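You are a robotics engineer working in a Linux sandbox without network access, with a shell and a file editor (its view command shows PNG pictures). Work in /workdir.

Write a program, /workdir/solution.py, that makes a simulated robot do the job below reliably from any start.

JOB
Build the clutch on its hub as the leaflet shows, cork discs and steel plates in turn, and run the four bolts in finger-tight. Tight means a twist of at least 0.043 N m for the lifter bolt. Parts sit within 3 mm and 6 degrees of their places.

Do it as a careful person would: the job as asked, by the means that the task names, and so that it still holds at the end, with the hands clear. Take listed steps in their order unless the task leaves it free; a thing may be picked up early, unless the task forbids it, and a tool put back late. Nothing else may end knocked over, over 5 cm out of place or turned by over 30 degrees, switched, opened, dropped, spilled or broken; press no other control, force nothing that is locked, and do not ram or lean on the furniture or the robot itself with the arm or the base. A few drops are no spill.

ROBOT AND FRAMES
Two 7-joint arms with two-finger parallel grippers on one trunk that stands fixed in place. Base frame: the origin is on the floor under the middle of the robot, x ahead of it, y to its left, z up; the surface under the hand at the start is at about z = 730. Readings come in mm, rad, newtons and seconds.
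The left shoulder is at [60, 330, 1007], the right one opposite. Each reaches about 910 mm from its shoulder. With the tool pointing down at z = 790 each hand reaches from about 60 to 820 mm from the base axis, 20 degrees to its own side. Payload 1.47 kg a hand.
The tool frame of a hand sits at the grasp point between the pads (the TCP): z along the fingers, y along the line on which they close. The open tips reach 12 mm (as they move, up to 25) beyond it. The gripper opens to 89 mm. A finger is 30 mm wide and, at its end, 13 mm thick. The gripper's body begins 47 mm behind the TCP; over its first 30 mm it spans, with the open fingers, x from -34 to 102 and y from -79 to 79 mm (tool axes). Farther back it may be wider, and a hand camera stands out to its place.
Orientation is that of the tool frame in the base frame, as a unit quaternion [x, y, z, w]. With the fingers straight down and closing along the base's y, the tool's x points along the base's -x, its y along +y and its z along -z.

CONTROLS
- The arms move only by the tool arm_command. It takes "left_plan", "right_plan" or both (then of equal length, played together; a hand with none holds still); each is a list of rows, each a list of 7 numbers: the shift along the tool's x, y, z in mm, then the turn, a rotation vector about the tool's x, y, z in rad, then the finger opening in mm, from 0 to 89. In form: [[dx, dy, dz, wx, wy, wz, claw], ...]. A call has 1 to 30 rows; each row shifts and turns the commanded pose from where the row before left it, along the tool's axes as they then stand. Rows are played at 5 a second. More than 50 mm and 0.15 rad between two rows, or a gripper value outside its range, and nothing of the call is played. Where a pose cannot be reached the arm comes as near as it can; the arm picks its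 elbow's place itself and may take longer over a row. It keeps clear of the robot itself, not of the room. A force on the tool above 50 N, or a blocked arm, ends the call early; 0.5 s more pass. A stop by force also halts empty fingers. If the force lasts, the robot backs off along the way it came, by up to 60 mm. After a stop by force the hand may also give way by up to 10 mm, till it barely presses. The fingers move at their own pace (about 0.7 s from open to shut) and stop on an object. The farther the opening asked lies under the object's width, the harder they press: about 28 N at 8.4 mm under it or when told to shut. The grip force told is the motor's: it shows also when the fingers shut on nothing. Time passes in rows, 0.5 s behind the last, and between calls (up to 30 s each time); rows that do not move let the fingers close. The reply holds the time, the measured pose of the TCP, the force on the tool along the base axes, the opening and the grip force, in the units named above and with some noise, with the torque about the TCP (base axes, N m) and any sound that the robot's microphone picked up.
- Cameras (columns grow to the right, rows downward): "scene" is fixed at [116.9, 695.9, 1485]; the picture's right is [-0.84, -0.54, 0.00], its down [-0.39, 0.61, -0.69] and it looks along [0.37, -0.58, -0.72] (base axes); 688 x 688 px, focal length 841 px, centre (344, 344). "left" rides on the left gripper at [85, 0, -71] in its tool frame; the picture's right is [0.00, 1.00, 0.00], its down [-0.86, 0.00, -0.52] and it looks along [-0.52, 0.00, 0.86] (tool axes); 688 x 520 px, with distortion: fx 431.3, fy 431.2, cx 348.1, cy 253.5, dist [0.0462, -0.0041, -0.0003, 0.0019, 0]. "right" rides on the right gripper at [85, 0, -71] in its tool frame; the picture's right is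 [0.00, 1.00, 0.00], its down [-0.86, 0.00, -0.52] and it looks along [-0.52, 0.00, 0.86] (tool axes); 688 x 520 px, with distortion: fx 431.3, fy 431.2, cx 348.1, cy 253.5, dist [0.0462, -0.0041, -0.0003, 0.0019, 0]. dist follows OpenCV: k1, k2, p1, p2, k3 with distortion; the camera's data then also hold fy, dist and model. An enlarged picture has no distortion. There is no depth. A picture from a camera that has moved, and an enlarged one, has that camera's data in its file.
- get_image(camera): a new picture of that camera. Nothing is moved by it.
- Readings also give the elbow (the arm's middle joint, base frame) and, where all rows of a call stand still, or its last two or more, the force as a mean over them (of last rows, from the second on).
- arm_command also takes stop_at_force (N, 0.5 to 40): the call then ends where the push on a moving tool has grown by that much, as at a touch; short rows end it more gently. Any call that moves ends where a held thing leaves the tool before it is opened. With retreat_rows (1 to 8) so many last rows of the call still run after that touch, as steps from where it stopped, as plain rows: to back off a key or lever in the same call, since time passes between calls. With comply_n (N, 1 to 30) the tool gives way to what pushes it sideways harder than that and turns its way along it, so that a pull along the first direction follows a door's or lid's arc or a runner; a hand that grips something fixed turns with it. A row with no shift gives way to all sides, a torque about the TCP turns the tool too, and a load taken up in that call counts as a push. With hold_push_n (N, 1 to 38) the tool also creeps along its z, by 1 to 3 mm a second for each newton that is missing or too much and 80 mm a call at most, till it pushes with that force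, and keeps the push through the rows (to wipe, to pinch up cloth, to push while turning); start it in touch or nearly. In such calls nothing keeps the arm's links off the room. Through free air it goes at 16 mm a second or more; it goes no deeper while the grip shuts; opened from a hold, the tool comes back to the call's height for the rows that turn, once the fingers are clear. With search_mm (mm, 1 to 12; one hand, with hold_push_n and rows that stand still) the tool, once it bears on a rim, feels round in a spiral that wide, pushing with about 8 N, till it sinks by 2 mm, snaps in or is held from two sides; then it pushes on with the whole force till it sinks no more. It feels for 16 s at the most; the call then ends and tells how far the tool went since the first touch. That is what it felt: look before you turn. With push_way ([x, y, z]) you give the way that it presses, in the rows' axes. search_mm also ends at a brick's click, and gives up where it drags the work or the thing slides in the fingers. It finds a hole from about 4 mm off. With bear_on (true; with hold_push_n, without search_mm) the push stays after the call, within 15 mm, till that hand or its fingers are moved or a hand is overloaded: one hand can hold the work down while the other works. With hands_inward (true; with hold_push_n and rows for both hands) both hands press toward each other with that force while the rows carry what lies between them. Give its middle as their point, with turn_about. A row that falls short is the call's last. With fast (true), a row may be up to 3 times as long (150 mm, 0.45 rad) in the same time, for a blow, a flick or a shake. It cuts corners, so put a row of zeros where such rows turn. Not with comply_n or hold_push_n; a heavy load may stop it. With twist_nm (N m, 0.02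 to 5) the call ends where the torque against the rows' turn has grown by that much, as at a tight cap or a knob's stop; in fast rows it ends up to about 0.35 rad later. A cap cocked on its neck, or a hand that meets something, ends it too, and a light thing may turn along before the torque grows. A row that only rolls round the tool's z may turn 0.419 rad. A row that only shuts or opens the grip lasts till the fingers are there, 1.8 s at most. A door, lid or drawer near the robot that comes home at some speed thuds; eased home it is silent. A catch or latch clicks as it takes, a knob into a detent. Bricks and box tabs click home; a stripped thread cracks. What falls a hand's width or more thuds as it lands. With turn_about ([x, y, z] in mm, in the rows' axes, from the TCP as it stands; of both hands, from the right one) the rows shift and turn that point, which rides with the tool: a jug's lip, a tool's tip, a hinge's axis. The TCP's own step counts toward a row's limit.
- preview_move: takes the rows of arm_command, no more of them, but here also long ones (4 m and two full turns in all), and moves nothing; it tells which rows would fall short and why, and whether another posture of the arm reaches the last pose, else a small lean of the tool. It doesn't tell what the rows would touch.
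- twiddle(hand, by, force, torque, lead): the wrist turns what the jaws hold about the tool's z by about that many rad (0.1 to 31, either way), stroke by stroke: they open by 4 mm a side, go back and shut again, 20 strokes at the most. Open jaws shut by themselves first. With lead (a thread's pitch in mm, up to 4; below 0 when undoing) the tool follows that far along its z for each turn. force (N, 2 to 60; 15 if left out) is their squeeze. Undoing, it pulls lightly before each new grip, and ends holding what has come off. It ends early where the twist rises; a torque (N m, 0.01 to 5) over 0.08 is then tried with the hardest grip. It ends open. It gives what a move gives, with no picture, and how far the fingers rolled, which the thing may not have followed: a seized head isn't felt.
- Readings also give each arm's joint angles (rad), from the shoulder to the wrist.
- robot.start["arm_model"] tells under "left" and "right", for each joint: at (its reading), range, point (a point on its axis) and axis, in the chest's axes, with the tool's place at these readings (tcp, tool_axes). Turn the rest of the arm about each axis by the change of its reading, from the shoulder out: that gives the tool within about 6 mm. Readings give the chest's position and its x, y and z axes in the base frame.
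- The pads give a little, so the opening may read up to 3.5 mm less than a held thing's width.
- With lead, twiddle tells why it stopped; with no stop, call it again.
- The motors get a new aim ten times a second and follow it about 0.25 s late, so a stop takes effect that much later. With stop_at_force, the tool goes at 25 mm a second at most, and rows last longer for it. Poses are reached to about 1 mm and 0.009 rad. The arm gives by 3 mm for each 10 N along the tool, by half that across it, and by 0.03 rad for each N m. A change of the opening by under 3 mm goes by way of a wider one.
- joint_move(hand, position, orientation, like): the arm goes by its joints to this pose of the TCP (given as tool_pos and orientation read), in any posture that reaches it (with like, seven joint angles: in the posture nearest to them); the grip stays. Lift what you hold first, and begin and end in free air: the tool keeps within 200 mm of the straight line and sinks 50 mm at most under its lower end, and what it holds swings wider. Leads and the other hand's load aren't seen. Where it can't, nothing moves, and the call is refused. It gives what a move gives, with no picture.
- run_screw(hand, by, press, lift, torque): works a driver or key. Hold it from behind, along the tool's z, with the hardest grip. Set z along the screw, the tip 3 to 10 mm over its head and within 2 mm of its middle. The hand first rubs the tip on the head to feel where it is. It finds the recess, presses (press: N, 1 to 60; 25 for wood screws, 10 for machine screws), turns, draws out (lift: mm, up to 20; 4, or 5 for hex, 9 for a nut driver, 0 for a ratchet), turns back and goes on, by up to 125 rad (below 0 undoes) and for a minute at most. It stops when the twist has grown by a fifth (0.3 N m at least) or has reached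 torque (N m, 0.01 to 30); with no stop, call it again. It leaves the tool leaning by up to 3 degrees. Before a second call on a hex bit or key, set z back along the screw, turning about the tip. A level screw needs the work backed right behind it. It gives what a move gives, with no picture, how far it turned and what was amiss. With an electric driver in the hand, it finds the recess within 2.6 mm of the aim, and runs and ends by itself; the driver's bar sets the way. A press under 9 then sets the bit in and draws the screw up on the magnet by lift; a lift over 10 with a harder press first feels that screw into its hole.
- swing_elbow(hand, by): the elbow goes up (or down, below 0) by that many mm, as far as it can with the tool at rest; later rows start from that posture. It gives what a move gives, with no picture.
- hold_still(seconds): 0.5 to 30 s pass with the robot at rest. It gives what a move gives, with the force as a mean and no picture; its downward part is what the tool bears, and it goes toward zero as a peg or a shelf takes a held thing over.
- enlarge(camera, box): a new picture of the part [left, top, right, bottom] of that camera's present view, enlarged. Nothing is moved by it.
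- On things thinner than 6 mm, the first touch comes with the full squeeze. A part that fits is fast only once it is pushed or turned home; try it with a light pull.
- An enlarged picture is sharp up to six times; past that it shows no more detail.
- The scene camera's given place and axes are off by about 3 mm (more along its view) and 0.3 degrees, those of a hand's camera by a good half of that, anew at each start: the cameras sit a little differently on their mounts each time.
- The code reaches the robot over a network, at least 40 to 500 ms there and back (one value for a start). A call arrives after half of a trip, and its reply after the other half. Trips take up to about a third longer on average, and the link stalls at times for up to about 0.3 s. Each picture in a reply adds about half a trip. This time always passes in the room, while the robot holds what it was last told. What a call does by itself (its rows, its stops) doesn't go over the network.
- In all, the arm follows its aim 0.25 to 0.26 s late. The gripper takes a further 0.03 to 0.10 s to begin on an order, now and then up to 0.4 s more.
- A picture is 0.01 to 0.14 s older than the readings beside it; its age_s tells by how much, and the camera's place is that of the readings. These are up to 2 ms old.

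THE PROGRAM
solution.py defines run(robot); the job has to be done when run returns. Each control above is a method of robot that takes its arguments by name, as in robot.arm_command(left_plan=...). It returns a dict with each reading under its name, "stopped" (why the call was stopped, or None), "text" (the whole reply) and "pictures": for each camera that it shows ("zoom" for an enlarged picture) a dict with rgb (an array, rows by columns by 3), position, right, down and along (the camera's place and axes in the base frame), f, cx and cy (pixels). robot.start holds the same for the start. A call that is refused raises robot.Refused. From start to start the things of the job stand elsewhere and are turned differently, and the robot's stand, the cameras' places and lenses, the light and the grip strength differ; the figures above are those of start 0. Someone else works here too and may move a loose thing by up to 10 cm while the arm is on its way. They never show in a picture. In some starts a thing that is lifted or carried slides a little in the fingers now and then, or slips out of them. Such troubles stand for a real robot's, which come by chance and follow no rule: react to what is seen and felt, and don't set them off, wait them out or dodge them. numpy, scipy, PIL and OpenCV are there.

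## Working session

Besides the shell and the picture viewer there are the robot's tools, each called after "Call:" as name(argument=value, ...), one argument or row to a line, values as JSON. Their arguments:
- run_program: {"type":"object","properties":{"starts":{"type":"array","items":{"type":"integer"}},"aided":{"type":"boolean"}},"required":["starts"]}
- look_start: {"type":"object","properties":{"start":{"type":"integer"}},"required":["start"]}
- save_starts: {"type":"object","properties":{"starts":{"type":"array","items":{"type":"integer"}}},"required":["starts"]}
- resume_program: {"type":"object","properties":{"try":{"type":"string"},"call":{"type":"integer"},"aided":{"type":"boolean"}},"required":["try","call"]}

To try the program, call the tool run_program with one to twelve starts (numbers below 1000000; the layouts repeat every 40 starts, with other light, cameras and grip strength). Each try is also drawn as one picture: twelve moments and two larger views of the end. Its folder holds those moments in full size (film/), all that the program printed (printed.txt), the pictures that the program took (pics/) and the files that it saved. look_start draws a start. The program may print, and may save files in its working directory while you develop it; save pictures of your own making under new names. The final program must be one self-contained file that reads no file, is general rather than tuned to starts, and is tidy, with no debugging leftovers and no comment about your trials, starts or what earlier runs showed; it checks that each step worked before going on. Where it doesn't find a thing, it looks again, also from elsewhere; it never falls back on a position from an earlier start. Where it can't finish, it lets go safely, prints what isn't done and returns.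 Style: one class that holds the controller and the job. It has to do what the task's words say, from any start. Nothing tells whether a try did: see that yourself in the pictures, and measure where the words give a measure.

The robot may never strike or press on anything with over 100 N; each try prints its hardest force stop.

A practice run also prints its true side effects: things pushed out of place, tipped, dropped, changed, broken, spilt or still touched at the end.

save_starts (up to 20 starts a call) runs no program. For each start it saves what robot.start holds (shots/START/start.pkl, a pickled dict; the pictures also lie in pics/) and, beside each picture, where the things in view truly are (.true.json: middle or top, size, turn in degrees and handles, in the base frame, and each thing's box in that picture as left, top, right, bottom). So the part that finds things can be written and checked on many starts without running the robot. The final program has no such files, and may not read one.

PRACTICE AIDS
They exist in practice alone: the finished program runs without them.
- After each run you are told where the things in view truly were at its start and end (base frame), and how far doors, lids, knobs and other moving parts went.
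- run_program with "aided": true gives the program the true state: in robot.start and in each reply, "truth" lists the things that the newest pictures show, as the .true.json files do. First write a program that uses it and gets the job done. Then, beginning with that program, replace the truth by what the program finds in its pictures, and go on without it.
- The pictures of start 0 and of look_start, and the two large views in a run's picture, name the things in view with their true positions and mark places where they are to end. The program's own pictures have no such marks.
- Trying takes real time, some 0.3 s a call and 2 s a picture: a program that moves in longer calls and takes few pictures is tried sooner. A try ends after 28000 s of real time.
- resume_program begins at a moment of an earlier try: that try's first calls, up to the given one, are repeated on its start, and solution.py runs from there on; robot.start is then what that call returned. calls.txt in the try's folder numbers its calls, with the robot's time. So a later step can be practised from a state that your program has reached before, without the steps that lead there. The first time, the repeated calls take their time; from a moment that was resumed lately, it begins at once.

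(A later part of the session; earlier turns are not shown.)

```bash
cd /workdir; cat src/p_handle.py
```

```text
    # ------------------------------------------------------------ picking up

    def tries_at(self, pose):
        """How often the fingers have been set to work at about this pose."""
        return sum(norm(pose[0] - position) < 15 and abs(np.diag(axes.T @ pose[1])).min() > 0.88 for position, axes in self.tried)

    def clash(self, pose, opening):
        """How far the finger tips at this pose would be in a rib, a board or the bench."""
        x, y = np.mgrid[-15:16:2, -9:10:2].reshape(2, -1)
        tips = to_world(pose, np.c_[x, y + np.sign(y) * opening / 2, np.full(len(x), tip_reach(opening))])
        return (self.ground[cells_of(tips)] - tips[:, 2]).max()

    def can_fit(self, hand, thing, grip, obstacles):
        """Whether a grip lets a hand put a thing on the hub without taking hold of it anew."""
        if thing.kind not in SLIM:
            return True
        load = as_load(thing, compose(thing.pose, grip.local), grip.width)
        if load.held[1][2, 2] > -0.62 or stands(thing, 10):
            return load.held[1][2, 2] <= -0.62
        position = next(position for kind, position in STEPS[len(self.built):] if kind == thing.kind)
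        return any(depth < POST_TOP - 2 for _, depth in self.turns_for(hand, load, position, obstacles))

    def best_grip(self, thing, least=np.inf):
        """The grip that suits a thing best, with its hand, or None if none costs under the least."""
        obstacles, over_hub = self.surroundings(thing), (self.hub.pose[0] + 100 * UP, hand_axes(180, 0))
        handicaps = {hand: 2 * rank + 2 * (self.posture(hand, over_hub) is None) + 3 * self.setbacks.count((hand, thing.kind))
                     for rank, hand in enumerate(self.hands_for(middle(thing)))}
        grips = [(grip, compose(thing.pose, grip.local)) for grip in grips_on(thing)]
        grips = [(grip.cost + 4 * self.tries_at(pose) + 3 * np.clip(self.clash(pose, grip.opening) + 0.3, 0, 3), grip, pose)
                 for grip, pose in grips]
        best = None
        for cost, grip, pose in sorted(grips, key=itemgetter(0)):
            if cost + min(handicaps.values()) >= least:
                break
            room = self.room(pose, obstacles, grip.opening, grip.width)
            cost += 1.2 * max(0, 4 - room) * (not grip.floored) + 6 * self.is_hidden(HANDS[0], pose, thing)
            stops = [(pose[0] + HOVER * grip.way + z * UP, pose[1]) for z in (0, 25, 60, 100)]
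            for hand, handicap in handicaps.items():
                strain = self.strain(hand, pose, obstacles) if room > -0.3 and cost + handicap < least else None
                if strain is None or cost + handicap + strain >= least or not all(
                        self.room(stop, obstacles, grip.opening) > min(room, 2) - 0.5
                        and self.strain(hand, stop, obstacles) is not None for stop in stops):
                    continue
                final = self.can_fit(hand, thing, grip, obstacles)
                total = cost + handicap + strain + 8 * (not final)
                if total < least:
                    least, best = total, Record(**vars(grip), hand=hand, final=final)
                    best.note = ('grip', hand, thing.kind, 'cost %.1f room %.1f' % (least, room), 'final' if final else 'TRANSFER', 'at', to_world(thing.pose, grip.point), 'tilt %.0f below %.1f width %.1f clash %.1f' % (degrees_between(thing.pose[1][:, 2], UP), grip.below, grip.width, self.clash(pose, grip.opening)), 'z', pose[1][:, 2])  #D
        return best

    def close_in(self, hand, thing, grip):
        """Brings the open fingers round a thing; tells whether they are where they should be."""
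        for _ in range(3):
            before, goal = self.push(hand), compose(thing.pose, grip.local)
            free = self.slide(hand, (goal[0] + grip.floored * UP, goal[1]), 3, stop_at_force=8)
            if grip.floored or not free:
                self.press(hand, 3, -grip.way)
            bears = self.push(hand) - before > 1.7
            if not self.see_again(hand, thing, spread(1, 1, 1, 1)):
                return False
            miss = to_world(self.tool(hand), to_local(grip.local, grip.point)) - to_world(thing.pose, grip.point)
            depth, aside = grip.below - miss @ grip.way, abs(miss @ goal[1][:, 1])
            log('  close in', miss, 'depth %.1f of %.1f aside %.1f' % (depth, grip.below, aside), 'push %.1f' % (self.push(hand) - before))  #D
            if aside < 2.5 and depth > grip.least and (bears or grip.floored or depth < grip.below + 1.4):
                return True
            if bears and aside < 2.5:
                return False
            self.shift(hand, 4 * grip.way)
        return False

    def push(self, hand):
        return self.state[hand + "_force"][2]

    def weight(self, hand):
        force = self.call("hold_still", seconds=8)[hand + "_mean force"]
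        log('WEIGHT', self.load[hand].kind, force)  #D
        return -force[2]

    def holds(self, hand):
        load = self.load[hand]
        return load is not None and self.opening(hand) > load.width - 2.2

    def has_lost(self, hand):
        return self.load[hand] is not None and not self.holds(hand)

    def see_load(self, hand, doubt, also=()):
        """Measures where the held thing sits in the hand; gives the picture, or None if it is not seen."""
        load = self.load[hand]
        guess = Record(kind=load.kind, pose=compose(self.tool(hand), load.held))
        view = self.look(hand, np.vstack([skin(guess), *also]), 3)
        found = fit(view, load.kind, guess.pose, doubt)
        log('  load sc %.2f' % found.score, 'slid', change_between(load.held, compose(inverse(view.tool), found.pose)) * [1, 1, 1, 57, 57, 57], 'opening', self.opening(hand), self.state[hand + '_finger_force'])  #D
        if found.score < 0.4:
            return None
        load.held = compose(inverse(view.tool), found.pose)
        return view

    def lift_off(self, hand):
        """Raises the held thing, first drawing it out from under the hub's flange and the discs on it."""
        points = to_local(self.hub.pose, self.load_points(hand, self.aim[hand]))
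        overhang = CORK_TEETH if self.built else FLANGE
        under = (norm(points[:, :2]) < overhang + 2) & (points[:, 2] < FLANGE_TOP)
        if under.any():
            self.shift(hand, UP * np.clip(FLANGE_TOP - 7 - points[under, 2].max(), 0.5, 12), 3)
            way = unit(points.mean(0) * [1, 1, 0]) @ self.hub.pose[1].T
            self.shift(hand, way * (overhang + 3.5 - norm(points[:, :2]).min()), 4, stop_at_force=10)
        self.shift(hand, 26 * UP, 5)

    def drag(self, hand, thing, grip):
        """Slides a disc or plate off what it lies on, with the shut fingers on its rim."""
        centre, length = middle(thing), 32
        others = np.vstack([skin(other) for other in [self.hub, *self.loose] if norm(middle(other) - centre) > 40])
        outward = unit(to_world(thing.pose, grip.point) - centre)
        way = max((outward, -outward), key=lambda way: min(60, norm((others - centre - length * way)[:, :2]).min())
                  * self.area[cells_of(centre + 60 * way)][0])
        self.set_claw(hand, 2)
        self.shift(hand, -20 * grip.way, 2, stop_at_force=3)
        self.shift(hand, length * way, 4, hold_push_n=4, push_way=(-grip.way @ self.aim[hand][1]).tolist())
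        self.shift(hand, 20 * grip.way)
        thing.pose = (thing.pose[0] + length * way, thing.pose[1])
        log('DRAGGED', desc(thing), way)  #D

    def pick_up(self, thing, grip):
        """One go at picking a thing up; tells whether it is in the hand."""
        log(*grip.note)  #D
        hand, pose, double = grip.hand, compose(thing.pose, grip.local), False
        self.make_way_for(hand)
        self.set_claw(hand, grip.opening)
        self.tried.append(pose)
        if not self.travel(hand, (pose[0] + HOVER * grip.way, pose[1])):
            return False
        if self.see_again(hand, thing, thing.doubt + spread(1, 1, 1, 1)) and self.close_in(hand, thing, grip):
            self.load[hand] = as_load(thing, self.tool(hand), grip.width)
            self.set_claw(hand, grip.claw, 2)
            log('  shut', self.opening(hand), self.state[hand + '_finger_force'], self.state[hand + '_force'])  #D
            double = self.opening(hand) > grip.width + 1.3
            if self.holds(hand) and not double:
                gripped = self.aim[hand]
                self.lift_off(hand)
                double = thing.kind in RINGS and self.weight(hand) > 1.5 * STEEL_WEIGHT
                if double:
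                    self.slide(hand, gripped, 2, stop_at_force=3)
                elif self.holds(hand) and (self.see_load(hand, spread(1.5, 1.5, 3, 3)) or not grip.final):
                    self.load[hand].width = self.opening(hand)
                    self.loose = without(self.loose, thing)
                    return True
            self.let_go(hand, grip.opening)
        self.shift(hand, HOVER * grip.way)
        if thing.kind in RINGS and not self.is_on_hub(thing) and (double or thing.failures % 4 == 0):
            self.drag(hand, thing, grip)
        return False

    def let_go(self, hand, opening):
        self.load[hand] = None
        self.set_claw(hand, opening, 2)

    # ---------------------------------------------------------------- fitting

    def tool_for(self, load, place, height):
        """The tool's pose that holds a load over its place on the hub, at a height."""
        goal = compose(self.hub.pose, (np.r_[place[0][:2], height], place[1]))
        return compose(goal, inverse(load.held))

    def turns_for(self, hand, load, position, obstacles):
        """The ways to turn a load over its position, best first: each a place and the height it can go down to."""
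        mouth, choices = DRUM_TOP if load.kind in RINGS else POST_TOP, []
        heights = np.arange(mouth + 6, max(position[2], mouth - 12), -0.5)
        for angle in range(0, 360, SHAPES[load.kind].period if load.kind not in SLIM else 15):
            place = (np.array(position, float), about_z(angle))
            strains = [self.strain(hand, self.tool_for(load, place, mouth + rise), obstacles, 0.4) for rise in (0, 50)]
            if None in strains:
                continue
            clear = bisect(heights, False, key=lambda z: self.room(self.tool_for(load, place, z), obstacles,
                                                                   load.width + RELEASE, load.width) < 0.8)
            if clear:
                depth = heights[clear - 1]
                choices.append((max(strains) + 0.25 * depth + max(0, depth - mouth + 6), place, depth))
        if load is self.load[hand]: log('turns', [(round(float(c[0]), 1), round(float(c[2]), 1)) for c in sorted(choices, key=itemgetter(0))[:4]])  #D
        return [choice[1:] for choice in sorted(choices, key=itemgetter(0))]

    def hub_in(self, view, part):
        """The hub's pose as this view shows it, from whatever lies nearest to the part's place."""
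        if part.kind in RINGS:
            return fit(view, "hub", self.hub.pose, spread(1.2, 0.8, 0.3, 0.3), [part, *self.built])
        if part.kind in ("gold", "spring"):
            return fit(view, "posts", self.hub.pose, spread(1.2, 0.5, 0.05, 0.3))
        mark = next(thing for thing in self.built if thing.kind == ("gold" if part.kind == "star" else "star"))
        covers = [thing for thing in (part, *self.built) if thing.kind == part.kind]
        found = fit(view, mark.kind, mark.pose, spread(1.2, 0.5, 0.5, 0.5), covers)
        return Record(pose=(self.hub.pose[0] + found.pose[0] - mark.pose[0], self.hub.pose[1]), score=found.score)

    def line_up(self, hand, place, height, tolerance, tries=6):
        """Brings the load over its place until the picture shows it within the tolerance."""
        load, goal = self.load[hand], (np.r_[place[0][:2], height], place[1])
        posts = to_world(self.hub.pose, [(*post, POST_TOP) for post in POSTS])
        offsets = [np.zeros(3)]
        for attempt in range(tries):
            pose = self.tool_for(load, place, height)
            self.slide(hand, (pose[0] + np.mean(offsets[-3:], 0), pose[1]), 3, stop_at_force=6)
            view = self.holds(hand) and self.see_load(hand, spread(0.7, 0.7, 1.5, 1.5), [posts - 7, posts + 7])
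            if not view:
                return False
            part = Record(kind=load.kind, pose=compose(view.tool, load.held))
            hub = self.hub_in(view, part)
            miss = change_between(compose(hub.pose, goal), part.pose)
            log('  miss', miss * [1, 1, 1, 57, 57, 57], 'hub', to_world(hub.pose, goal[0]) - to_world(self.hub.pose, goal[0]), 'sc %.2f' % hub.score, 'F', self.state[hand + '_force'])  #D
            if norm(miss[:2]) < tolerance * (1 + 0.15 * attempt) and norm(miss[3:]) < 0.04:
                return True
            asked = to_world(self.aim[hand], load.held[0]) - to_world(self.hub.pose, goal[0])
            offsets.append((asked - miss[:3]) * [1, 1, 0])
        return norm(miss[:2]) < 2.5 * tolerance

    def sink(self, hand, way_down, enough):
        """Lowers the load onto the posts; tells whether it went down far enough."""
        start = self.tool(hand)[0][2]
        if not self.shift(hand, -way_down * UP, 1.2, stop_at_force=3.5) and start - self.tool(hand)[0][2] < enough:
            self.press(hand, 5, rows=2, search_mm=2.5)
        log('  sank %.1f of %.1f' % (start - self.tool(hand)[0][2], way_down), self.state[hand + '_force'])  #D
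        return start - self.tool(hand)[0][2] >= enough

    def put_on(self, hand, position):
        """Takes the load to where it can be let go, unless it slips out; gives its place as it is turned, or None."""
        load = self.load[hand]
        kind, mouth = load.kind, DRUM_TOP if load.kind in RINGS else POST_TOP
        over = {"cork": 0.7, "steel": 0.7, "bolt": 5}.get(kind, 2)
        for turned, depth in self.turns_for(hand, load, position, self.obstacles(hand))[:4]:
            height = max(depth, mouth + over)
            if self.travel(hand, self.tool_for(load, turned, height + 14)) or self.has_lost(hand):
                break
        else:
            return None
        for _ in range(3):
            lined_up = self.holds(hand) and self.line_up(hand, turned, height, 0.9 if kind in RINGS else 0.7)
            if lined_up and (kind in RINGS or self.sink(hand, height - depth, height - max(depth + 1, mouth - 2.5))):
                return turned
            if self.has_lost(hand):
                return turned
            self.shift(hand, 6 * UP, 3)
        return None

    # ------------------------------------------------------------------ bolts

    def height_of(self, thing):
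        return to_local(self.hub.pose, thing.pose[0])[2]

    def see_bolt(self, hand, bolt):
        """Measures a bolt in its post; gives the way from the finger tips to their place on its head, or None."""
        view = self.look(hand, to_world(self.hub.pose, [(*post, POST_TOP + 6) for post in POSTS]), 12)
        hub = self.hub_in(view, bolt)
        seat = to_local(self.hub.pose, bolt.pose[0])
        found = fit(view, "bolt", (to_world(hub.pose, seat), bolt.pose[1]), spread(0.5, 2, 3, 3), any_twist=True)
        seat[2] = to_local(hub.pose, found.pose[0])[2]
        log('  bolt', desc(found), to_local(hub.pose, found.pose[0]), 'hub sc %.2f' % hub.score)  #D
        if min(found.score, hub.score) < 0.4:
            return None
        bolt.pose, bolt.seen = (to_world(self.hub.pose, seat), found.pose[1]), True
        return to_world(hub.pose, seat + 16.3 * UP) - to_world(view.tool, tip_reach(10) * UP)

    def strokes(self, hand, offset, rolls):
        """Moves by an offset and turns a bolt by strokes of so many rows; tells whether they met a twist."""
        start = (self.aim[hand][0] + offset, self.aim[hand][1])
        rows = [(0, 4), *[(ROLL, 4)] * rolls, (0, 4), (0, 15), *[(-ROLL, 15)] * rolls, (0, 15)]
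        rows = [[0, 0, 0, 0, 0, np.radians(roll), claw] for roll, claw in rows] * (29 // len(rows))
        if self.play(hand, [[*offset @ start[1], 0, 0, 0, 15]] + rows, twist_nm=FINGER_TIGHT):
            return False
        met = "torque" in self.state["stopped"]
        self.set_claw(hand, 15)
        self.slide(hand, start)
        return met

    def run_in(self, hand, bolt):
        """Turns a bolt with the fingers until it is down on its post and tight; tells whether it is.

        Beside other bolts the fingers only have room while they close along a side of the square of posts.
        """
        crowded = any(other.kind == "bolt" and 10 < norm(other.pose[0] - bolt.pose[0]) < 36 for other in self.built)
        self.set_claw(hand, 15)
        obstacles, over, choices = self.obstacles(hand), bolt.pose[0] + (tip_reach(10) + 26) * UP, []
        for rolls, side in product((2,) if crowded else (5, 2), range(0, 360, 90)):
            sweep = [(over, self.hub.pose[1] @ hand_axes(side + ROLL * (1 - k), 0)) for k in range(rolls + 1)]
            strains = [self.strain(hand, pose, obstacles) for pose in sweep]
            if (self.hub.pose[0] - over) @ sweep[0][1][:, 0] > 0 and None not in strains:
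                choices.append((max(strains) - rolls, rolls, sweep[0]))
        rolls = next((rolls for _, rolls, pose in sorted(choices, key=itemgetter(0)) if self.travel(hand, pose)), 0)
        if not rolls:
            return False
        met = tight = False
        for _ in range(36):
            before = heading(bolt.pose[1][:, 0])
            miss = self.see_bolt(hand, bolt)
            if miss is None:
                break
            log('HEIGHT %.1f' % self.height_of(bolt), 'hex %.1f' % wrap(heading(bolt.pose[1][:, 0]), 60), miss, self.state['t'])  #D
            tight = (met and abs(wrap(heading(bolt.pose[1][:, 0]) - before, 60)) < 4
                     and self.height_of(bolt) < BOLT_SEAT + 1.8)
            if tight:
                break
            if norm(miss) > 2.6:
                self.shift(hand, miss * 0.85, 2, stop_at_force=6)
            met = norm(miss) <= 2.6 and self.strokes(hand, 0.4 * miss - rolls * 0.12 * UP, rolls)
        self.shift(hand, 25 * UP)
        return tight
```

```bash
cd /workdir; cat src/q_job.py
```

```text
    # --------------------------------------------------------- clearing a way

    def free_spots(self, radius, near):
        """Places with room for a part, best first: on the boards, and for a small part well between their ribs."""
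        free = self.area & ~footprint(np.vstack([skin(thing) for thing in [self.hub, *self.loose]]), 6)
        even = cv2.morphologyEx(np.float32(self.ground), cv2.MORPH_GRADIENT, disc(CELL)) == 0
        room, flat = (CELL * cv2.distanceTransform(np.uint8(mask), cv2.DIST_L2, 3) for mask in (free, even))
        cost = (norm(GRID - near[:2]) / 100 + 3 * (norm(GRID - self.hub.pose[0][:2]) < radius + 180)
                + np.maximum(0, radius + 50 - room) / 10 + 3 * (self.ground == TABLE)
                + np.maximum(0, 26 - flat) / 4 * (radius < 40))
        fits = room > radius + 15
        spots = GRID[fits][np.argsort(cost[fits])]
        while len(spots):
            yield spots[0]
            spots = spots[norm(spots - spots[0]) > 55]

    def parking_poses(self, hand):
        """Poses that hold the load over free spots, as nearly as may be the way it will rest there."""
        load, obstacles = self.load[hand], self.obstacles(hand)

        def unrest(lean):
            axes = hand_axes(0, lean) @ load.held[1]
            tip = tipping(load.kind, axes)
            return norm(tip) + 0.15 * (abs((turn(tip) @ axes)[2, 2]) < 0.8)

        axes = hand_axes(0, min(range(-30, 56), key=unrest))
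        tip = tipping(load.kind, axes @ load.held[1])
        axes = turn(tip * (norm(tip) < 0.2)) @ axes
        height = TABLE + 3 - self.lowest(hand, (np.zeros(3), axes))
        for spot in self.free_spots(SHAPES[load.kind].radius, (self.aim[hand][0] + self.hub.pose[0]) / 2):
            poses = [compose((np.r_[spot, height], about_z(yaw)), (-axes @ load.held[0] * [1, 1, 0], axes))
                     for yaw in range(0, 360, 30)]
            strains = [(self.strain(hand, pose, obstacles, 0.5), pose) for pose in poses
                       if self.room(pose, obstacles, load.width + 9, floor=RIB_TOP) > 5]
            yield from (pose for _, pose in sorted((pair for pair in strains if pair[0] is not None), key=itemgetter(0)))

    def let_go_at(self, hand, tool):
        """The load as it will rest once it is let go at a pose of the tool."""
        load = self.load[hand]
        origin, axes = compose(tool, load.held)
        centre = UP * SHAPES[load.kind].height / 2
        rest = turn(tipping(load.kind, axes)) @ axes
        origin = origin + axes @ centre - rest @ centre
        origin[2] = min(self.lowest(hand, tool), RIB_TOP) - (SURFACES[load.kind] @ rest[2]).min()
        return Record(kind=load.kind, pose=(origin, rest), failures=0, doubt=spread(2, 3, 5, 3))

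    def is_handy(self, thing):
        """Whether a thing can be taken with ease from where it lies straight to the hub."""
        return thing.kind not in SLIM or self.best_grip(thing, 6) is not None

    def park(self, hand):
        """Sets the load down on a free spot of the bench, or failing that where it is."""
        opening = self.load[hand].width + 9
        handy = (pose for pose in islice(self.parking_poses(hand), 60) if self.is_handy(self.let_go_at(hand, pose)))
        any(self.travel(hand, (position + 18 * UP, axes)) or self.has_lost(hand)
            for position, axes in islice(chain(handy, self.parking_poses(hand)), 6))
        if self.holds(hand):
            self.shift(hand, (TABLE - 1 - self.lowest(hand, self.aim[hand])) * UP, 1.5, stop_at_force=2.5)
        thing = self.let_go_at(hand, self.tool(hand))
        log('PARKED', desc(thing), 'z', self.aim[hand][1][:, 2], self.holds(hand))  #D
        self.let_go(hand, opening)
        self.shift(hand, 30 * UP, 6)
        if thing.kind == "bolt" and not stands(thing):
            self.inspect(middle(thing), CLOSE_VIEW)
        else:
            self.loose.append(thing)

    def in_way_of(self, shove, thing):
        """The other loose parts that the hand or the thing would meet in a shove."""
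        stops, path = stops_of(shove), middle(thing) + np.outer(np.linspace(0, shove.length, 12), shove.way)
        near = [other for other in without(self.loose, thing) if norm(middle(other) - path[6]) < 250]
        return [other for other in near if cdist(path, skin(other)).min() < SHAPES[thing.kind].radius + 3
                or any(self.room(stop, balls(skin(other), 0), shove.opening, floor=0) < 1.5 for stop in stops)]

    def best_shove(self, thing):
        """The shove that suits a thing best, with its hand and the parts that are to be moved first, or None."""
        fixed = self.surroundings(*self.loose)
        near = fixed[norm(fixed[:, :3] - middle(thing)) < 260]
        least, best = 9 if thing.kind in SLIM and len(self.built) == LAST_CORK else np.inf, None
        for shove in sorted(shoves_for(thing, near, self.hub), key=attrgetter("cost")):
            if shove.cost >= least:
                break
            stops = stops_of(shove)
            if any(self.room(stop, near, shove.opening, floor=TABLE + 5) < 0 for stop in stops):
                continue
            blockers = self.in_way_of(shove, thing)
            movable = [other for other in blockers if self.off_axis(other) > CORK_TEETH + 3 and other.failures < 4]
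            cost = shove.cost + 3 * self.tries_at(shove.start) + 5 * len(blockers) - 3 * len(movable)
            for hand in HANDS if cost < least else ():
                strains = [self.strain(hand, stop, fixed) for stop in (*stops[::3], self.lifted(hand, stops[-1]))]
                if None not in strains and cost + 0.5 * max(strains) < least:
                    least, best = cost + 0.5 * max(strains), Record(**vars(shove), hand=hand, blockers=movable)
                    best.note = ('SHOVE', hand, desc(thing), 'rel', middle(thing) - self.hub.pose[0], 'way', shove.way, shove.length, 'slope %.0f' % np.degrees(np.arcsin(-shove.start[1][2, 2])), 'bite %.0f' % ((to_world(shove.start, [0, -np.sign(shove.start[1][2, 1]) * shove.opening / 2, tip_reach(shove.opening)]) - middle(thing)) @ unit(shove.start[1][:, 2] * [1, 1, 0])), 'cost %.1f' % least, 'blockers', [(o.kind, (middle(o) - self.hub.pose[0]).round()[:2].tolist()) for o in blockers])  #D
        return best

    def shove(self, thing, shove):
        """Pushes a thing with the side of a finger to where it can be gripped, if the finger gets in behind it."""
        hand, (position, axes), before = shove.hand, shove.start, middle(thing)
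        landing, inward = position - shove.inward, unit(shove.inward)
        self.tried.append(shove.start)
        self.make_way_for(hand)
        self.set_claw(hand, shove.opening)
        if not self.travel(hand, (landing - DRAW_BACK * axes[:, 2], axes)):
            return
        if not self.slide(hand, (landing, axes), 4, stop_at_force=4):
            self.shift(hand, 1.5 * UP)
        log('  landed', self.aim[hand][0] - landing, self.state[hand + '_force'])  #D
        if norm(self.aim[hand][0] - landing) < 7:
            if not self.shift(hand, shove.inward, 1.5, stop_at_force=5):
                self.shift(hand, -1.5 * inward)
            log('  in', self.aim[hand][0] - position, self.state[hand + '_force'])  #D
            if (position - self.aim[hand][0]) @ inward < shove.bite:
                self.shift(hand, shove.length * shove.way, 3, stop_at_force=18)
                log('  shoved', self.aim[hand][0] - position, self.state[hand + '_force'])  #D
                gone = (self.aim[hand][0] - position) @ shove.way - 5
                thing.pose = (thing.pose[0] + gone * shove.way, thing.pose[1])
                self.shift(hand, -3 * shove.way - inward, 3)
            self.shift(hand, -shove.inward, 3, stop_at_force=8)
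        self.shift(hand, -DRAW_BACK * axes[:, 2], 6)
        thing.failures = 0
        if not self.look_at(thing) and self.lacks(thing.kind) and over_base(self.hub, before):
            self.peek_under(heading(before + middle(thing) - 2 * self.hub.pose[0]))

    def raking(self, hand, held, path, obstacles):
        """The least strain with which a hand takes a disc along a path, and its poses for that."""
        choices = [(np.inf, None)]
        for yaw in range(0, 360, 30):
            poses = [compose((point, about_z(yaw)), inverse(held)) for point in path]
            checked = (*poses[:2], *poses[2:-2:2], *poses[-2:])
            room = min(self.room(pose, obstacles, 20) for pose in checked)
            if room > 2 and all(self.clash(pose, 20) < 0.5 for pose in checked):
                strains = [self.strain(hand, pose, obstacles) for pose in checked]
                choices += [(max(strains) + 8 / room, poses)] if None not in strains else []
        return min(choices, key=itemgetter(0))

    def best_rake(self, thing, disc):
        """The path along which a disc best rakes a thing out, with its hand and the parts to be moved first, or None."""
        held, fixed = inverse(next(rim_grips(disc)).local), self.surroundings(*self.loose)
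        tall = [other for other in without(self.loose, disc) if skin(other)[:, 2].max() > BASE_TOP + 5]
        least, best = np.inf, None
        for path in rake_paths(thing, self.hub):
            blockers = [other for other in tall if is_swept(other, path) and not self.is_sheltered(other)]
            jams = [other for other in tall if is_swept(other, path[:3]) and self.is_sheltered(other)]
            cost = (len(blockers) + 5 * len(jams) + len(path) / 10 + 2 * max(0, -unit(path[-3] - path[-4])[0])
                    + 4 * self.tries_at((path[0], np.eye(3))) + sum(other.failures for other in blockers))
            for hand in HANDS:
                total = cost + self.raking(hand, held, path, fixed)[0] if cost < least else np.inf
                log('  rake from %.0f' % heading(path[0] - self.hub.pose[0]), hand, 'cost %.1f %.1f' % (cost, total), len(jams), [(o.kind, (middle(o) - self.hub.pose[0]).round()[:2].tolist()) for o in blockers])  #D
                if total < least:
                    least, best = total, Record(path=path, hand=hand, blockers=blockers)
        return best

    def rake(self, hand, path):
        """Takes the disc in a hand along a path, and out from wherever it is stopped; tells whether it got there."""
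        poses = self.raking(hand, self.load[hand].held, path, self.obstacles(hand))[1]
        if poses is None or not self.travel(hand, poses[0]):
            log('NO RAKE', hand, poses is None)  #D
            return False
        if not self.follow(hand, poses[1:-1], stop_at_force=6) and self.aim[hand][0][2] < poses[1][0][2] + 3:
            offset = (to_world(self.aim[hand], self.load[hand].held[0]) - self.hub.pose[0]) * [1, 1, 0]
            log('  rake stopped at', heading(offset), norm(offset), self.state[hand + '_force'])  #D
            self.shift(hand, unit(offset) * norm((path[-1] - self.hub.pose[0])[:2]) - offset, 5, stop_at_force=10)
        self.shift(hand, 45 * UP, 6)
        if self.holds(hand):
            self.see_load(hand, spread(2, 1.5, 3, 4))
        return True

    def rake_out(self, thing):
        """One go at raking a thing out with the teeth of a cork disc, or at moving what is in the way of that."""
        log('RAKE', desc(thing), 'rel', middle(thing) - self.hub.pose[0])  #D
        plan = self.search("cork", 1) and self.best_rake(thing, self.of_kind("cork")[0])
        if not plan:
            thing.failures += 4
        elif plan.blockers:
            self.move_aside(min(plan.blockers, key=self.effort))
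        else:
            self.setbacks = [(other_than(plan.hand), "cork")] * 3
            hand = self.fetch("cork")
            raked = hand and self.rake(hand, plan.path)
            if hand:
                self.park(hand)
            if raked or hand == plan.hand:
                self.tried.append((plan.path[0], np.eye(3)))
            counts = {kind: len(self.of_kind(kind)) for kind in SLIM if raked}
            self.loose = [other for other in self.loose if not (other.kind in counts and is_swept(other, plan.path))]
            for kind, count in counts.items():
                self.search(kind, count)

    def move_aside(self, thing):
        hand = self.take(thing)
        if hand:
            self.park(hand)

    def clear_hub(self):
        """Frees the small parts by the hub that no grip reaches, while a cork disc is left to rake with."""
        for kind in SLIM:
            self.search(kind, len(POSTS))
        for _ in range(24):
            stuck = (thing for thing in sorted(self.loose, key=attrgetter("failures"))
                     if self.is_sheltered(thing) and thing.failures < 12 and not self.best_grip(thing))
            thing = next(stuck, None)
            if thing is None:
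                return
            log('STUCK', desc(thing), thing.failures, 'rel', middle(thing) - self.hub.pose[0])  #D
            (self.move_aside if thing.failures < 4 else self.rake_out)(thing)

    # --------------------------------------------------------------- fetching

    def off_axis(self, thing):
        return norm((middle(thing) - self.hub.pose[0])[:2])

    def is_sheltered(self, thing):
        return thing.kind in SLIM and self.off_axis(thing) < CORK_TEETH + 12

    def look_at(self, thing):
        """Takes stock close to a thing; tells whether it is still there."""
        place = middle(thing)
        if thing.kind in SLIM and self.off_axis(thing) < FLANGE + 6 and self.height_of(thing) < FLANGE_TOP:
            self.peek_under(heading(place - self.hub.pose[0]))
        else:
            self.inspect(place, CLOSE_VIEW)
        if any(other is thing for other in self.loose):
            return True
        if not any(norm(middle(other) - place) < 40 for other in self.of_kind(thing.kind)):
            self.inspect(place, OVERVIEW)
        return False

    def is_on_hub(self, thing):
        return self.height_of(thing) > FLANGE_TOP - 2

    def effort(self, thing):
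        """How hard a part is to take; one that is left on the hub comes before all others."""
        return (8 * any(lies_on(other, thing) for other in self.loose) - 3 * any(lies_on(thing, other) for other in self.loose)
                - 1000 * self.is_on_hub(thing) + thing.failures + 2 * (not stands(thing))
                + max(self.off_axis(thing) / 200, (80 - self.off_axis(thing)) / 4))

    def top_of_pile(self, thing):
        for _ in range(4):
            thing = next((other for other in self.loose if lies_on(other, thing)), thing)
        return thing

    def take(self, wanted):
        """One go at a part or at what is in its way, by a grip or else a shove; gives the hand that holds it, or None."""
        if not self.look_at(wanted):
            return None
        thing = self.top_of_pile(wanted)
        grip = self.best_grip(thing)
        shove = self.best_shove(thing) if grip is None or thing.failures % 4 == 3 and thing.kind not in ROUND else None
        if shove: log(*shove.note)  #D
        if shove and not shove.blockers:
            self.shove(thing, shove)
            return None
        if shove:
            thing = min(shove.blockers, key=self.effort)
            grip = self.best_grip(thing) if self.look_at(thing) else None
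        elif grip is None and thing is not wanted:
            thing, grip = wanted, self.best_grip(wanted)
        thing.failures += 1 if grip else 4
        if not grip: log('NO GRIP', desc(thing), 'rel', middle(thing) - self.hub.pose[0])  #D
        if not (grip and self.pick_up(thing, grip)):
            return None
        self.load[grip.hand].final = grip.final
        return grip.hand

    def fetch(self, kind):
        """Picks up a part of a kind so that it can be fitted; gives the hand that holds it, or None."""
        for _ in range(30):
            if not self.search(kind, 1):
                break
            hand = self.take(min(self.of_kind(kind), key=self.effort))
            if hand and self.load[hand].kind == kind and self.load[hand].final:
                return hand
            if hand:
                self.park(hand)
        return None

    # --------------------------------------------------------------- building

    def see_on_hub(self, hand, kind, place):
        """The part that has been let go over a place, with its pose taken against the hub, or None."""
        if not self.view_from(hand, self.hub.pose[0] + DRUM_TOP * UP, 220, (62, 72, 52)):
            return None
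        points = skin(self.hub)
        view = self.look(hand, points[points[:, 2] > BASE_TOP + 15], 10)
        seat = Record(kind=kind, pose=compose(self.hub.pose, place))
        hub = fit(view, "hub", self.hub.pose, spread(1.5, 1.5, 0.3, 0.3), [seat, *self.built])
        rises = np.arange(0, (DRUM_TOP if kind in RINGS else POST_TOP) + 4 - place[0][2], 6)
        found = max((fit(view, kind, compose(hub.pose, (place[0] + rise * UP, place[1])), spread(1, 3, 4, 2),
                         [hub], kind == "spring") for rise in rises), key=attrgetter("score"))
        log('RESULT', desc(found), to_local(hub.pose, found.pose[0]), 'for', place[0], 'hub %.2f' % hub.score)  #D
        found.pose, found.failures = compose(self.hub.pose, compose(inverse(hub.pose), found.pose)), 0
        return found if found.score > LIKELY else None

    def misfit(self, part, place):
        """How far a part is from its place: sideways and upward in mm, tilt and twist in degrees."""
        offset, axes = compose(inverse(compose(self.hub.pose, place)), part.pose)
        twist = 0 if part.kind in SLIM else wrap(heading(axes[:, 0]), SHAPES[part.kind].period)
        return np.array([norm(offset[:2]), offset[2], degrees_between(axes[:, 2], UP), twist])

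    def settle(self, hand, part, twist):
        """Presses lightly on both sides of a disc or plate on the drum and turns it back by its twist.

        One finger meets its high side first and draws it outward, off the rim of the drum.
        """
        self.set_claw(hand, 85)
        high = heading(-part.pose[1][:, 2])
        obstacles, over = self.obstacles(hand), self.hub.pose[0] + (DRUM_TOP + 14 + tip_reach(85)) * UP
        poses = [(over, hand_axes(high + side + aside, 0)) for aside, side in product((0, 25, -25), (90, -90))]
        if any(self.travel(hand, pose) for pose in poses if self.strain(hand, pose, obstacles) is not None):
            self.shift(hand, (self.height_of(part) - DRUM_TOP - 14) * UP, 2, stop_at_force=3)
            x, y, _ = 0.5 * spoke(high) @ self.aim[hand][1]
            rolls = [np.radians(twist) / 4] * 4 if abs(twist) > 2.5 else [0.04, -0.04, -0.04, 0.04]
            rows = [(x, y, 0)] * 3 + [(0, 0, roll) for roll in rolls] + [(-x, -y, 0)] * 3
            self.play(hand, [[dx, dy, 0, 0, 0, roll, 85] for dx, dy, roll in rows], hold_push_n=3)
            self.shift(hand, (over[2] - self.aim[hand][0][2]) * UP, 5)

    def seat(self, hand, kind, place):
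        """Checks the part that has been let go and helps it down; tells whether it is in its place."""
        for attempt in range(7):
            part = self.see_on_hub(hand, kind, place) or self.see_on_hub(hand, kind, place)
            if part is None:
                return False
            miss = self.misfit(part, place)
            if (abs(miss) < (2.4, 2.2, 4.5, 4.5)).all():
                self.built.append(part)
                return True
            log('MISFIT', miss)  #D
            if miss[1] < -2.2 and kind in RINGS:
                return False
            if kind not in RINGS or miss[0] > 4 or attempt == 6:
                break
            self.settle(hand, part, miss[3])
        part.doubt = spread(1.5, 1.5, 2, 2)
        self.loose.append(part)
        return False

    def tighten(self, hand, place):
        """Runs in the bolt that has been let go in its post; tells whether it is there."""
        bolt = Record(kind="bolt", pose=compose(self.hub.pose, place), seen=False, tight=False)
        self.built.append(bolt)
        for worker in (hand, hand, other_than(hand)):
            self.make_way_for(worker)
            bolt.tight = self.run_in(worker, bolt)
            if bolt.tight:
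                break
        if not bolt.seen:
            self.built.pop()
        return bolt.seen

    def add_part(self, kind, position):
        """Fetches a part and fits it; tells whether it is in its place."""
        for _ in range(8):
            hand = self.fetch(kind)
            if hand is None:
                return False
            turned = self.put_on(hand, position)
            if turned is None and self.holds(hand):
                self.setbacks.append((hand, kind))
                self.park(hand)
                continue
            spot = to_world(self.tool(hand), self.load[hand].held[0])
            if self.has_lost(hand): log('LOST', kind, spot, 'rel', spot - self.hub.pose[0])  #D
            self.let_go(hand, self.load[hand].width + RELEASE)
            self.shift(hand, 25 * UP, 8)
            over_hub = turned is not None and norm((spot - self.hub.pose[0])[:2]) < FLANGE
            if over_hub and (self.tighten(hand, turned) if kind == "bolt" else self.seat(hand, kind, turned)):
                return True
            self.inspect(np.r_[spot[:2], TABLE], 330)
        return False

    def build(self):
        """Builds the clutch; gives what is not done, or None."""
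        for hand in HANDS:
            self.swing_to(hand, self.ready_pose(hand), self.posture(hand, self.ready_pose(hand)))
            self.set_claw(hand, WIDE_OPEN)
            self.calibrate(hand)
        if not self.find_hub():
            return "the hub was not found, so nothing is built"
        self.survey()
        for t in sorted(self.loose, key=attrgetter('kind')): log('LOOSE', middle(t), desc(t))  #D
        return self.follow_leaflet()

    def follow_leaflet(self):
        for number, (kind, position) in list(enumerate(STEPS))[len(self.built):]:
            log('STEP', number, kind, self.state['t'], 'cpu %.0f wall %.0f' % (_time.process_time(), wall()), _WAIT)  #D
            if number == LAST_CORK:
                self.clear_hub()
            if not self.add_part(kind, position):
                return "these parts are not fitted: " + ", ".join(NAMES[name] for name, _ in STEPS[number:])
        slack = sum(part.kind == "bolt" and not part.tight for part in self.built)
        return f"{slack} of the bolts did not come tight" if slack else None

    def work(self):
        """Does the job, then empties the hands and takes them clear."""
        try:
            undone = self.build()
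        except self.robot.Refused as refusal:
            undone = f"the work was broken off with {len(self.built)} of {len(STEPS)} parts fitted ({refusal})"
        for hand in HANDS:
            if self.load[hand]:
                self.park(hand)
            self.rest(hand)
        print(f"Not done: {undone}." if undone else "The clutch is built and its four bolts are finger-tight.")


def run(robot):
    Clutch(robot).work()
```

```bash
cd /workdir; cat src/e_room.py
```

```text
# ------------------------------------------------------------ room and grips
# Obstacles are rows of x, y, z and a radius.

def surface(model):
    """Points spread over a shape, a few mm apart."""
    points = [model.edges[:, :3]]
    for x, y, inner, outer, bottom, top in model.tubes:
        for radius in np.linspace(inner, outer, int((outer - inner) / 6) + 2):
            levels = int((top - bottom) / 6) + 2 if radius in (inner, outer) else 2
            ring = circle(radius, max(6, int(radius * 1.8)), (x, y))[0]
            points += [ring + z * UP for z in np.linspace(bottom, top, levels)]
    points = np.vstack(points)
    return points[np.unique(np.rint(points / [2, 2, 1]), axis=0, return_index=True)[1]]


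SURFACES = {kind: surface(model) for kind, model in SHAPES.items()}
BASE_PLATE = np.mgrid[-56:57:4, -66:67:4, -3:-2].reshape(3, -1).T


def skin(thing):
    return to_world(thing.pose, SURFACES[thing.kind])


def middle(thing):
    return to_world(thing.pose, UP * SHAPES[thing.kind].height / 2)


def balls(points, radius):
    return np.c_[points, np.full(len(points), radius)]


def box_gaps(boxes, points, radii):
    """For each box, how far the nearest ball is from it; below zero if one is inside."""
    low, high = np.float32(boxes.transpose(1, 2, 0)[..., None])
    coordinates = np.ascontiguousarray(points.T[:, None], np.float32)
    outside = np.maximum(low - coordinates, coordinates - high)
    return (np.sqrt((np.maximum(outside, 0) ** 2).sum(0)) + np.minimum(outside.max(0), 0) - radii).min(1, initial=99.0)


def ball_gap(first, second):
    if not len(first) or not len(second):
        return 99.0
    return (cdist(first[:, :3], second[:, :3]) - first[:, 3:] - second[:, 3]).min()


def arm_balls(points):
    """Balls that fill an arm from the elbow to the wrist."""
    return balls(np.vstack([np.linspace(points[3], points[4], 7), np.linspace(points[4], points[6], 3)[1:]]), 55)


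def poses_between(start, end, step):
    """Poses along a straight line, both ends included, at most a step apart."""
    change = change_between(start, end)
    count = int(max(1, np.ceil(norm(change[:3]) / step), np.ceil(norm(change[3:]) / 0.12)))
    return [moved(start, change * k / count) for k in range(count + 1)]


def hand_axes(yaw, lean):
    """Tool axes; a positive lean raises the camera, and at yaw 180 the camera is ahead."""
    return about_z(yaw) @ about_y(lean) @ FINGERS_DOWN


def make_grip(thing, frame, yaw, lean, point, below, width, cost, across=None, play=7.0, squeeze=9.0, least=None):
    """A grip on a point, with the fingers reaching so far below it along the frame's z.

    The point lies so far across the pads from their middle; left out, it lies over their lowest corner.
    """
    axes, slant = frame @ hand_axes(yaw, lean), np.radians(abs(lean))
    if across is None:
        across = np.sign(lean) * min(below / (2 * np.sin(slant) + 1e-9) - 16, 0)
        back = (below - (16 - abs(across)) * np.sin(slant)) / np.cos(slant)
    else:
        back = below * np.cos(slant)
    pose = (point - axes @ [across, 0, tip_reach(width) - back], axes)
    return Record(local=compose(inverse(thing.pose), pose), way=frame[:, 2], width=width, cost=cost,
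                  opening=width + play, claw=width - squeeze,
                  point=to_local(thing.pose, point), below=below, least=below - 1.2 if least is None else least,
                  floored=False)


def rim_grips(thing):
    """Pinches across the rim of a disc or plate, with upright fingers or with their corners.

    The farther the fingers reach past the rim, the surer the grip; the last resort is to feel for what lies under it.
    """
    cork, half = thing.kind == "cork", SHAPES[thing.kind].height / 2
    outer = CORK_TEETH if cork else 51.1
    for lean, reach, cost in ((0, 3, 0), (30, 5, 3), (45, 5, 3), (0, 1.7, 3), (45, 2.7, 6), (0, -0.5, 7), (30, -0.5, 12)):
        inner, least = 40.1 if lean else 37.3, max(-0.8, reach - 1.2 - 0.5 * thing.failures)
        for angle, side in product(range(15 if lean and not cork else 0, 360, 30), (-90, 90)):
            point = to_world(thing.pose, spoke(float(angle)) * (inner + outer) / 2 + half * UP)
            grip = make_grip(thing, thing.pose[1], angle + side, lean, point, half + reach, outer - inner, cost,
                             None if lean else 0, squeeze=7.5, least=half + least)
            grip.floored = reach < 0
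            yield grip


def plate_grips(thing):
    """Pinches across the raised rim of the pressure plate."""
    for angle, side, (rank, lean) in product(range(0, 360, 15), (-90, 90), enumerate((30, 45))):
        point = to_world(thing.pose, spoke(float(angle)) * 41 + 9.5 * UP)
        yield make_grip(thing, thing.pose[1], angle + side, lean, point, 4.0, 23.7, rank, least=1.5)


def star_grips(thing):
    """Grips over two sides of the star plate or over two opposite lobes, reaching past it where they can."""
    point = to_world(thing.pose, 2.5 * UP)
    ways = [(0, 46.4, 0, 0), *((45, 59.6, lean, cost) for lean, cost in ((0, 1), (15, 4), (-15, 5), (30, 5), (45, 6)))]
    for yaw, (aside, width, lean, cost), (below, rank) in product(range(0, 360, 90), ways, ((4.2, 0), (2.6, 1))):
        yield make_grip(thing, thing.pose[1], yaw + aside, lean, point, below, width, cost + rank, play=8, least=1.7)


def standing_grips(thing):
    """Grips on the upper end of a spring or bolt that stands: its coils, the flats of its head or its shank."""
    head_up = thing.kind == "bolt" and thing.pose[1][2, 2] > 0
    if thing.kind == "spring":
        point, below, width, leans = middle(thing) + 5 * UP, 7, 16, ((30, 0), (15, 1), (42, 2), (0, 3))
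    elif head_up:
        point, below, width, leans = to_world(thing.pose, 18.5 * UP), 3.5, 10.5, ((15, 0), (0, 1), (30, 1), (42, 3))
    else:
        point, below, width, leans = to_world(thing.pose, 3.5 * UP), 5, 5.8, ((0, 0), (35, 1), (45, 1))
    frame = thing.pose[1] if head_up else np.eye(3)
    for yaw in range(0, 360, 15):
        askew = head_up * abs(wrap(yaw - 30, 60)) / 15
        for lean, cost in leans:
            yield make_grip(thing, frame, yaw, lean, point, below, width, cost + askew, play=9)
        for lean, across in ((0, -10), (0, 10), (-10, -10), (10, 10)):
            yield make_grip(thing, frame, yaw, lean, point, min(below, 4.5), width, 4 + askew, across, play=9)


def lying_grips(thing):
    """Grips across a spring or bolt that lies or leans, or on its ends; those from far behind let it be stood up."""
    spring = thing.kind == "spring"
    for way in thing.pose[1][:, 2] * [[1], [-1]]:
        point, width = (middle(thing) + 3.5 * way, 16) if spring else (to_world(thing.pose, 13.6 * UP), 13.5)
        for lean, across, cost in ((60, None, 0.5), (52, None, 0.5), (45, None, 1.5), (35, None, 2), (20, None, 1),
                                   (-20, None, 2), (0, 0, 0), (0, -9, 1), (0, 9, 1), (10, 10, 2), (-10, -10, 2)):
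            yield make_grip(thing, np.eye(3), heading(way), lean, point, 5, width, cost, across, play=9.5, least=1)
        for lean, across in ((0, 0), (0, -10), (0, 10), (10, 10), (-10, -10)) if not stands(thing) else ():
            yield make_grip(thing, np.eye(3), heading(way) + 90, lean, middle(thing), 4, 21.5, 4, across, play=9, least=2)


def stands(thing, degrees=37):
    return abs(thing.pose[1][2, 2]) > np.cos(np.radians(degrees))


def grips_on(thing):
    makers = {"cork": rim_grips, "steel": rim_grips, "gold": plate_grips, "star": star_grips}
    if thing.kind in makers:
        return list(makers[thing.kind](thing))
    return [*standing_grips(thing)] * int(stands(thing)) + [*lying_grips(thing)] * (not stands(thing, 10))


def as_load(thing, tool, width):
    """A thing as it sits in a hand; a spring's axis is taken to point toward the hand."""
    held = compose(inverse(tool), thing.pose)
    if thing.kind == "spring" and held[1][2, 2] > 0:
        held = compose(held, (SHAPES["spring"].height * UP, about_y(180)))
    return Record(kind=thing.kind, held=held, width=width)


def tipping(kind, axes):
    """The rotation vector that takes a part with these axes to the nearest way in which it can rest."""
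    tilt = degrees_between(axes[:, 2], UP)
    rests = {"spring": (0, 90, 180), "bolt": (0, 72)}.get(kind, (0,))
    return unit(np.cross(UP, axes[:, 2])) * np.radians(min((rest - tilt for rest in rests), key=abs))


def over_base(hub, point, margin=0.0):
    return (abs(to_local(hub.pose, point)[:2]) < BASE_SIZE + margin).all()


def clear_run(thing, way, obstacles, floor):
    """How far a thing has to be pushed one way till it stands free, or None if it meets something first."""
    points, centre = skin(thing), middle(thing)
    radius = norm((points - centre)[:, :2]).max()
    above = obstacles[obstacles[:, 2] + obstacles[:, 3] > floor + 3.5]
    beside = above[above[:, 2] - above[:, 3] < floor + 15]
    lengths = np.arange(0.0, 84, 4)
    free, passing = ((cdist((centre + np.outer(lengths, way))[:, :2], group[:, :2]) - group[:, 3]).min(1, initial=99.0)
                     for group in (above, beside))
    unhindered = np.minimum.accumulate(passing) > min(radius - 2, 6, passing[0] - 0.5)
    return min(lengths[unhindered & (lengths > 12) & (free > radius + 1.5)], default=None)


def shoves_for(thing, obstacles, hub):
    """Pushes with the side of one slanting finger of the open hand, or of both fingers shut.

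    The finger lands a little way out, goes in behind the thing till its tip is past the middle, and moves sideways.
    """
    points, centre = skin(thing), middle(thing)
    on_base = over_base(hub, centre)
    floor = BASE_TOP if on_base else points[:, 2].min()
    for angle in range(0, 360, 10):
        way = spoke(float(angle))
        length = clear_run(thing, way, obstacles, floor)
        if length is None:
            continue
        drops = on_base and not over_base(hub, centre + length * way, -3)
        behind = centre - way * (((centre - points) @ way).max() + 20.5)
        level = BASE_TOP if over_base(hub, behind, 15) else floor
        for side, flip, bite, (rank, slope) in product((-90, 90), (-1, 1), (10, 8, 6, 4, 2), enumerate(SLOPES)):
            ahead, slant, opening = spoke(angle + side + 0.0), np.radians(slope), WIDE_OPEN * (slope < 50)
            along = ahead * np.cos(slant) - UP * np.sin(slant)
            axes = np.c_[flip * way, np.cross(along, flip * way), along]
            tip = np.r_[(behind + bite * ahead)[:2], level + 1 + max([9.5, 12.8] * np.cos([slant]) - [0, 4] * np.sin([slant]))]
            start = (tip - axes @ [0, -np.sign(axes[2, 1]) * opening / 2, tip_reach(opening)], axes)
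            cost = (length / 25 + 0.3 * rank + 1.5 * (slope < 25) + 0.15 * (9 - bite) ** 2 + 3 * max(0, -way[0])
                    + 1.5 * drops + 4 * (level > points[:, 2].max() - 4))
            yield Record(start=start, inward=12 * ahead * (slope < 40), bite=bite, way=way, length=length + 6,
                         opening=opening, cost=cost)


def stops_of(shove):
    """Poses along a shove: the push first, then the ways in and out."""
    (position, axes), push = shove.start, shove.length * shove.way
    offsets = [*np.linspace(0 * push, push, 7), *(end - shove.inward - back * axes[:, 2]
                                                  for end in (push, 0 * push) for back in (0, 20, DRAW_BACK))]
    return [(position + offset, axes) for offset in offsets]


def rake_paths(thing, hub):
    """Paths for a level cork disc: down beside the hub, in under the flange, round the column past a thing, and out."""
    bearing, inside, outside = heading(middle(thing) - hub.pose[0]), COLUMN + CORK_TEETH + 2.5, 2 * CORK_TEETH + 4
    for first, sense in product((-62, -98), (1, -1)):
        stops = [(outside, first, 50), (outside, first, 9), *((inside, angle, 9) for angle in range(first, 23, 6)),
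                 (outside, 18, 9), (outside, 18, 50)]
        yield np.array([hub.pose[0] + radius * spoke(bearing + sense * angle) + z * UP for radius, angle, z in stops])


def is_swept(thing, path):
    return cdist(path[:, :2], skin(thing)[:, :2]).min() < CORK_TEETH + 8
```

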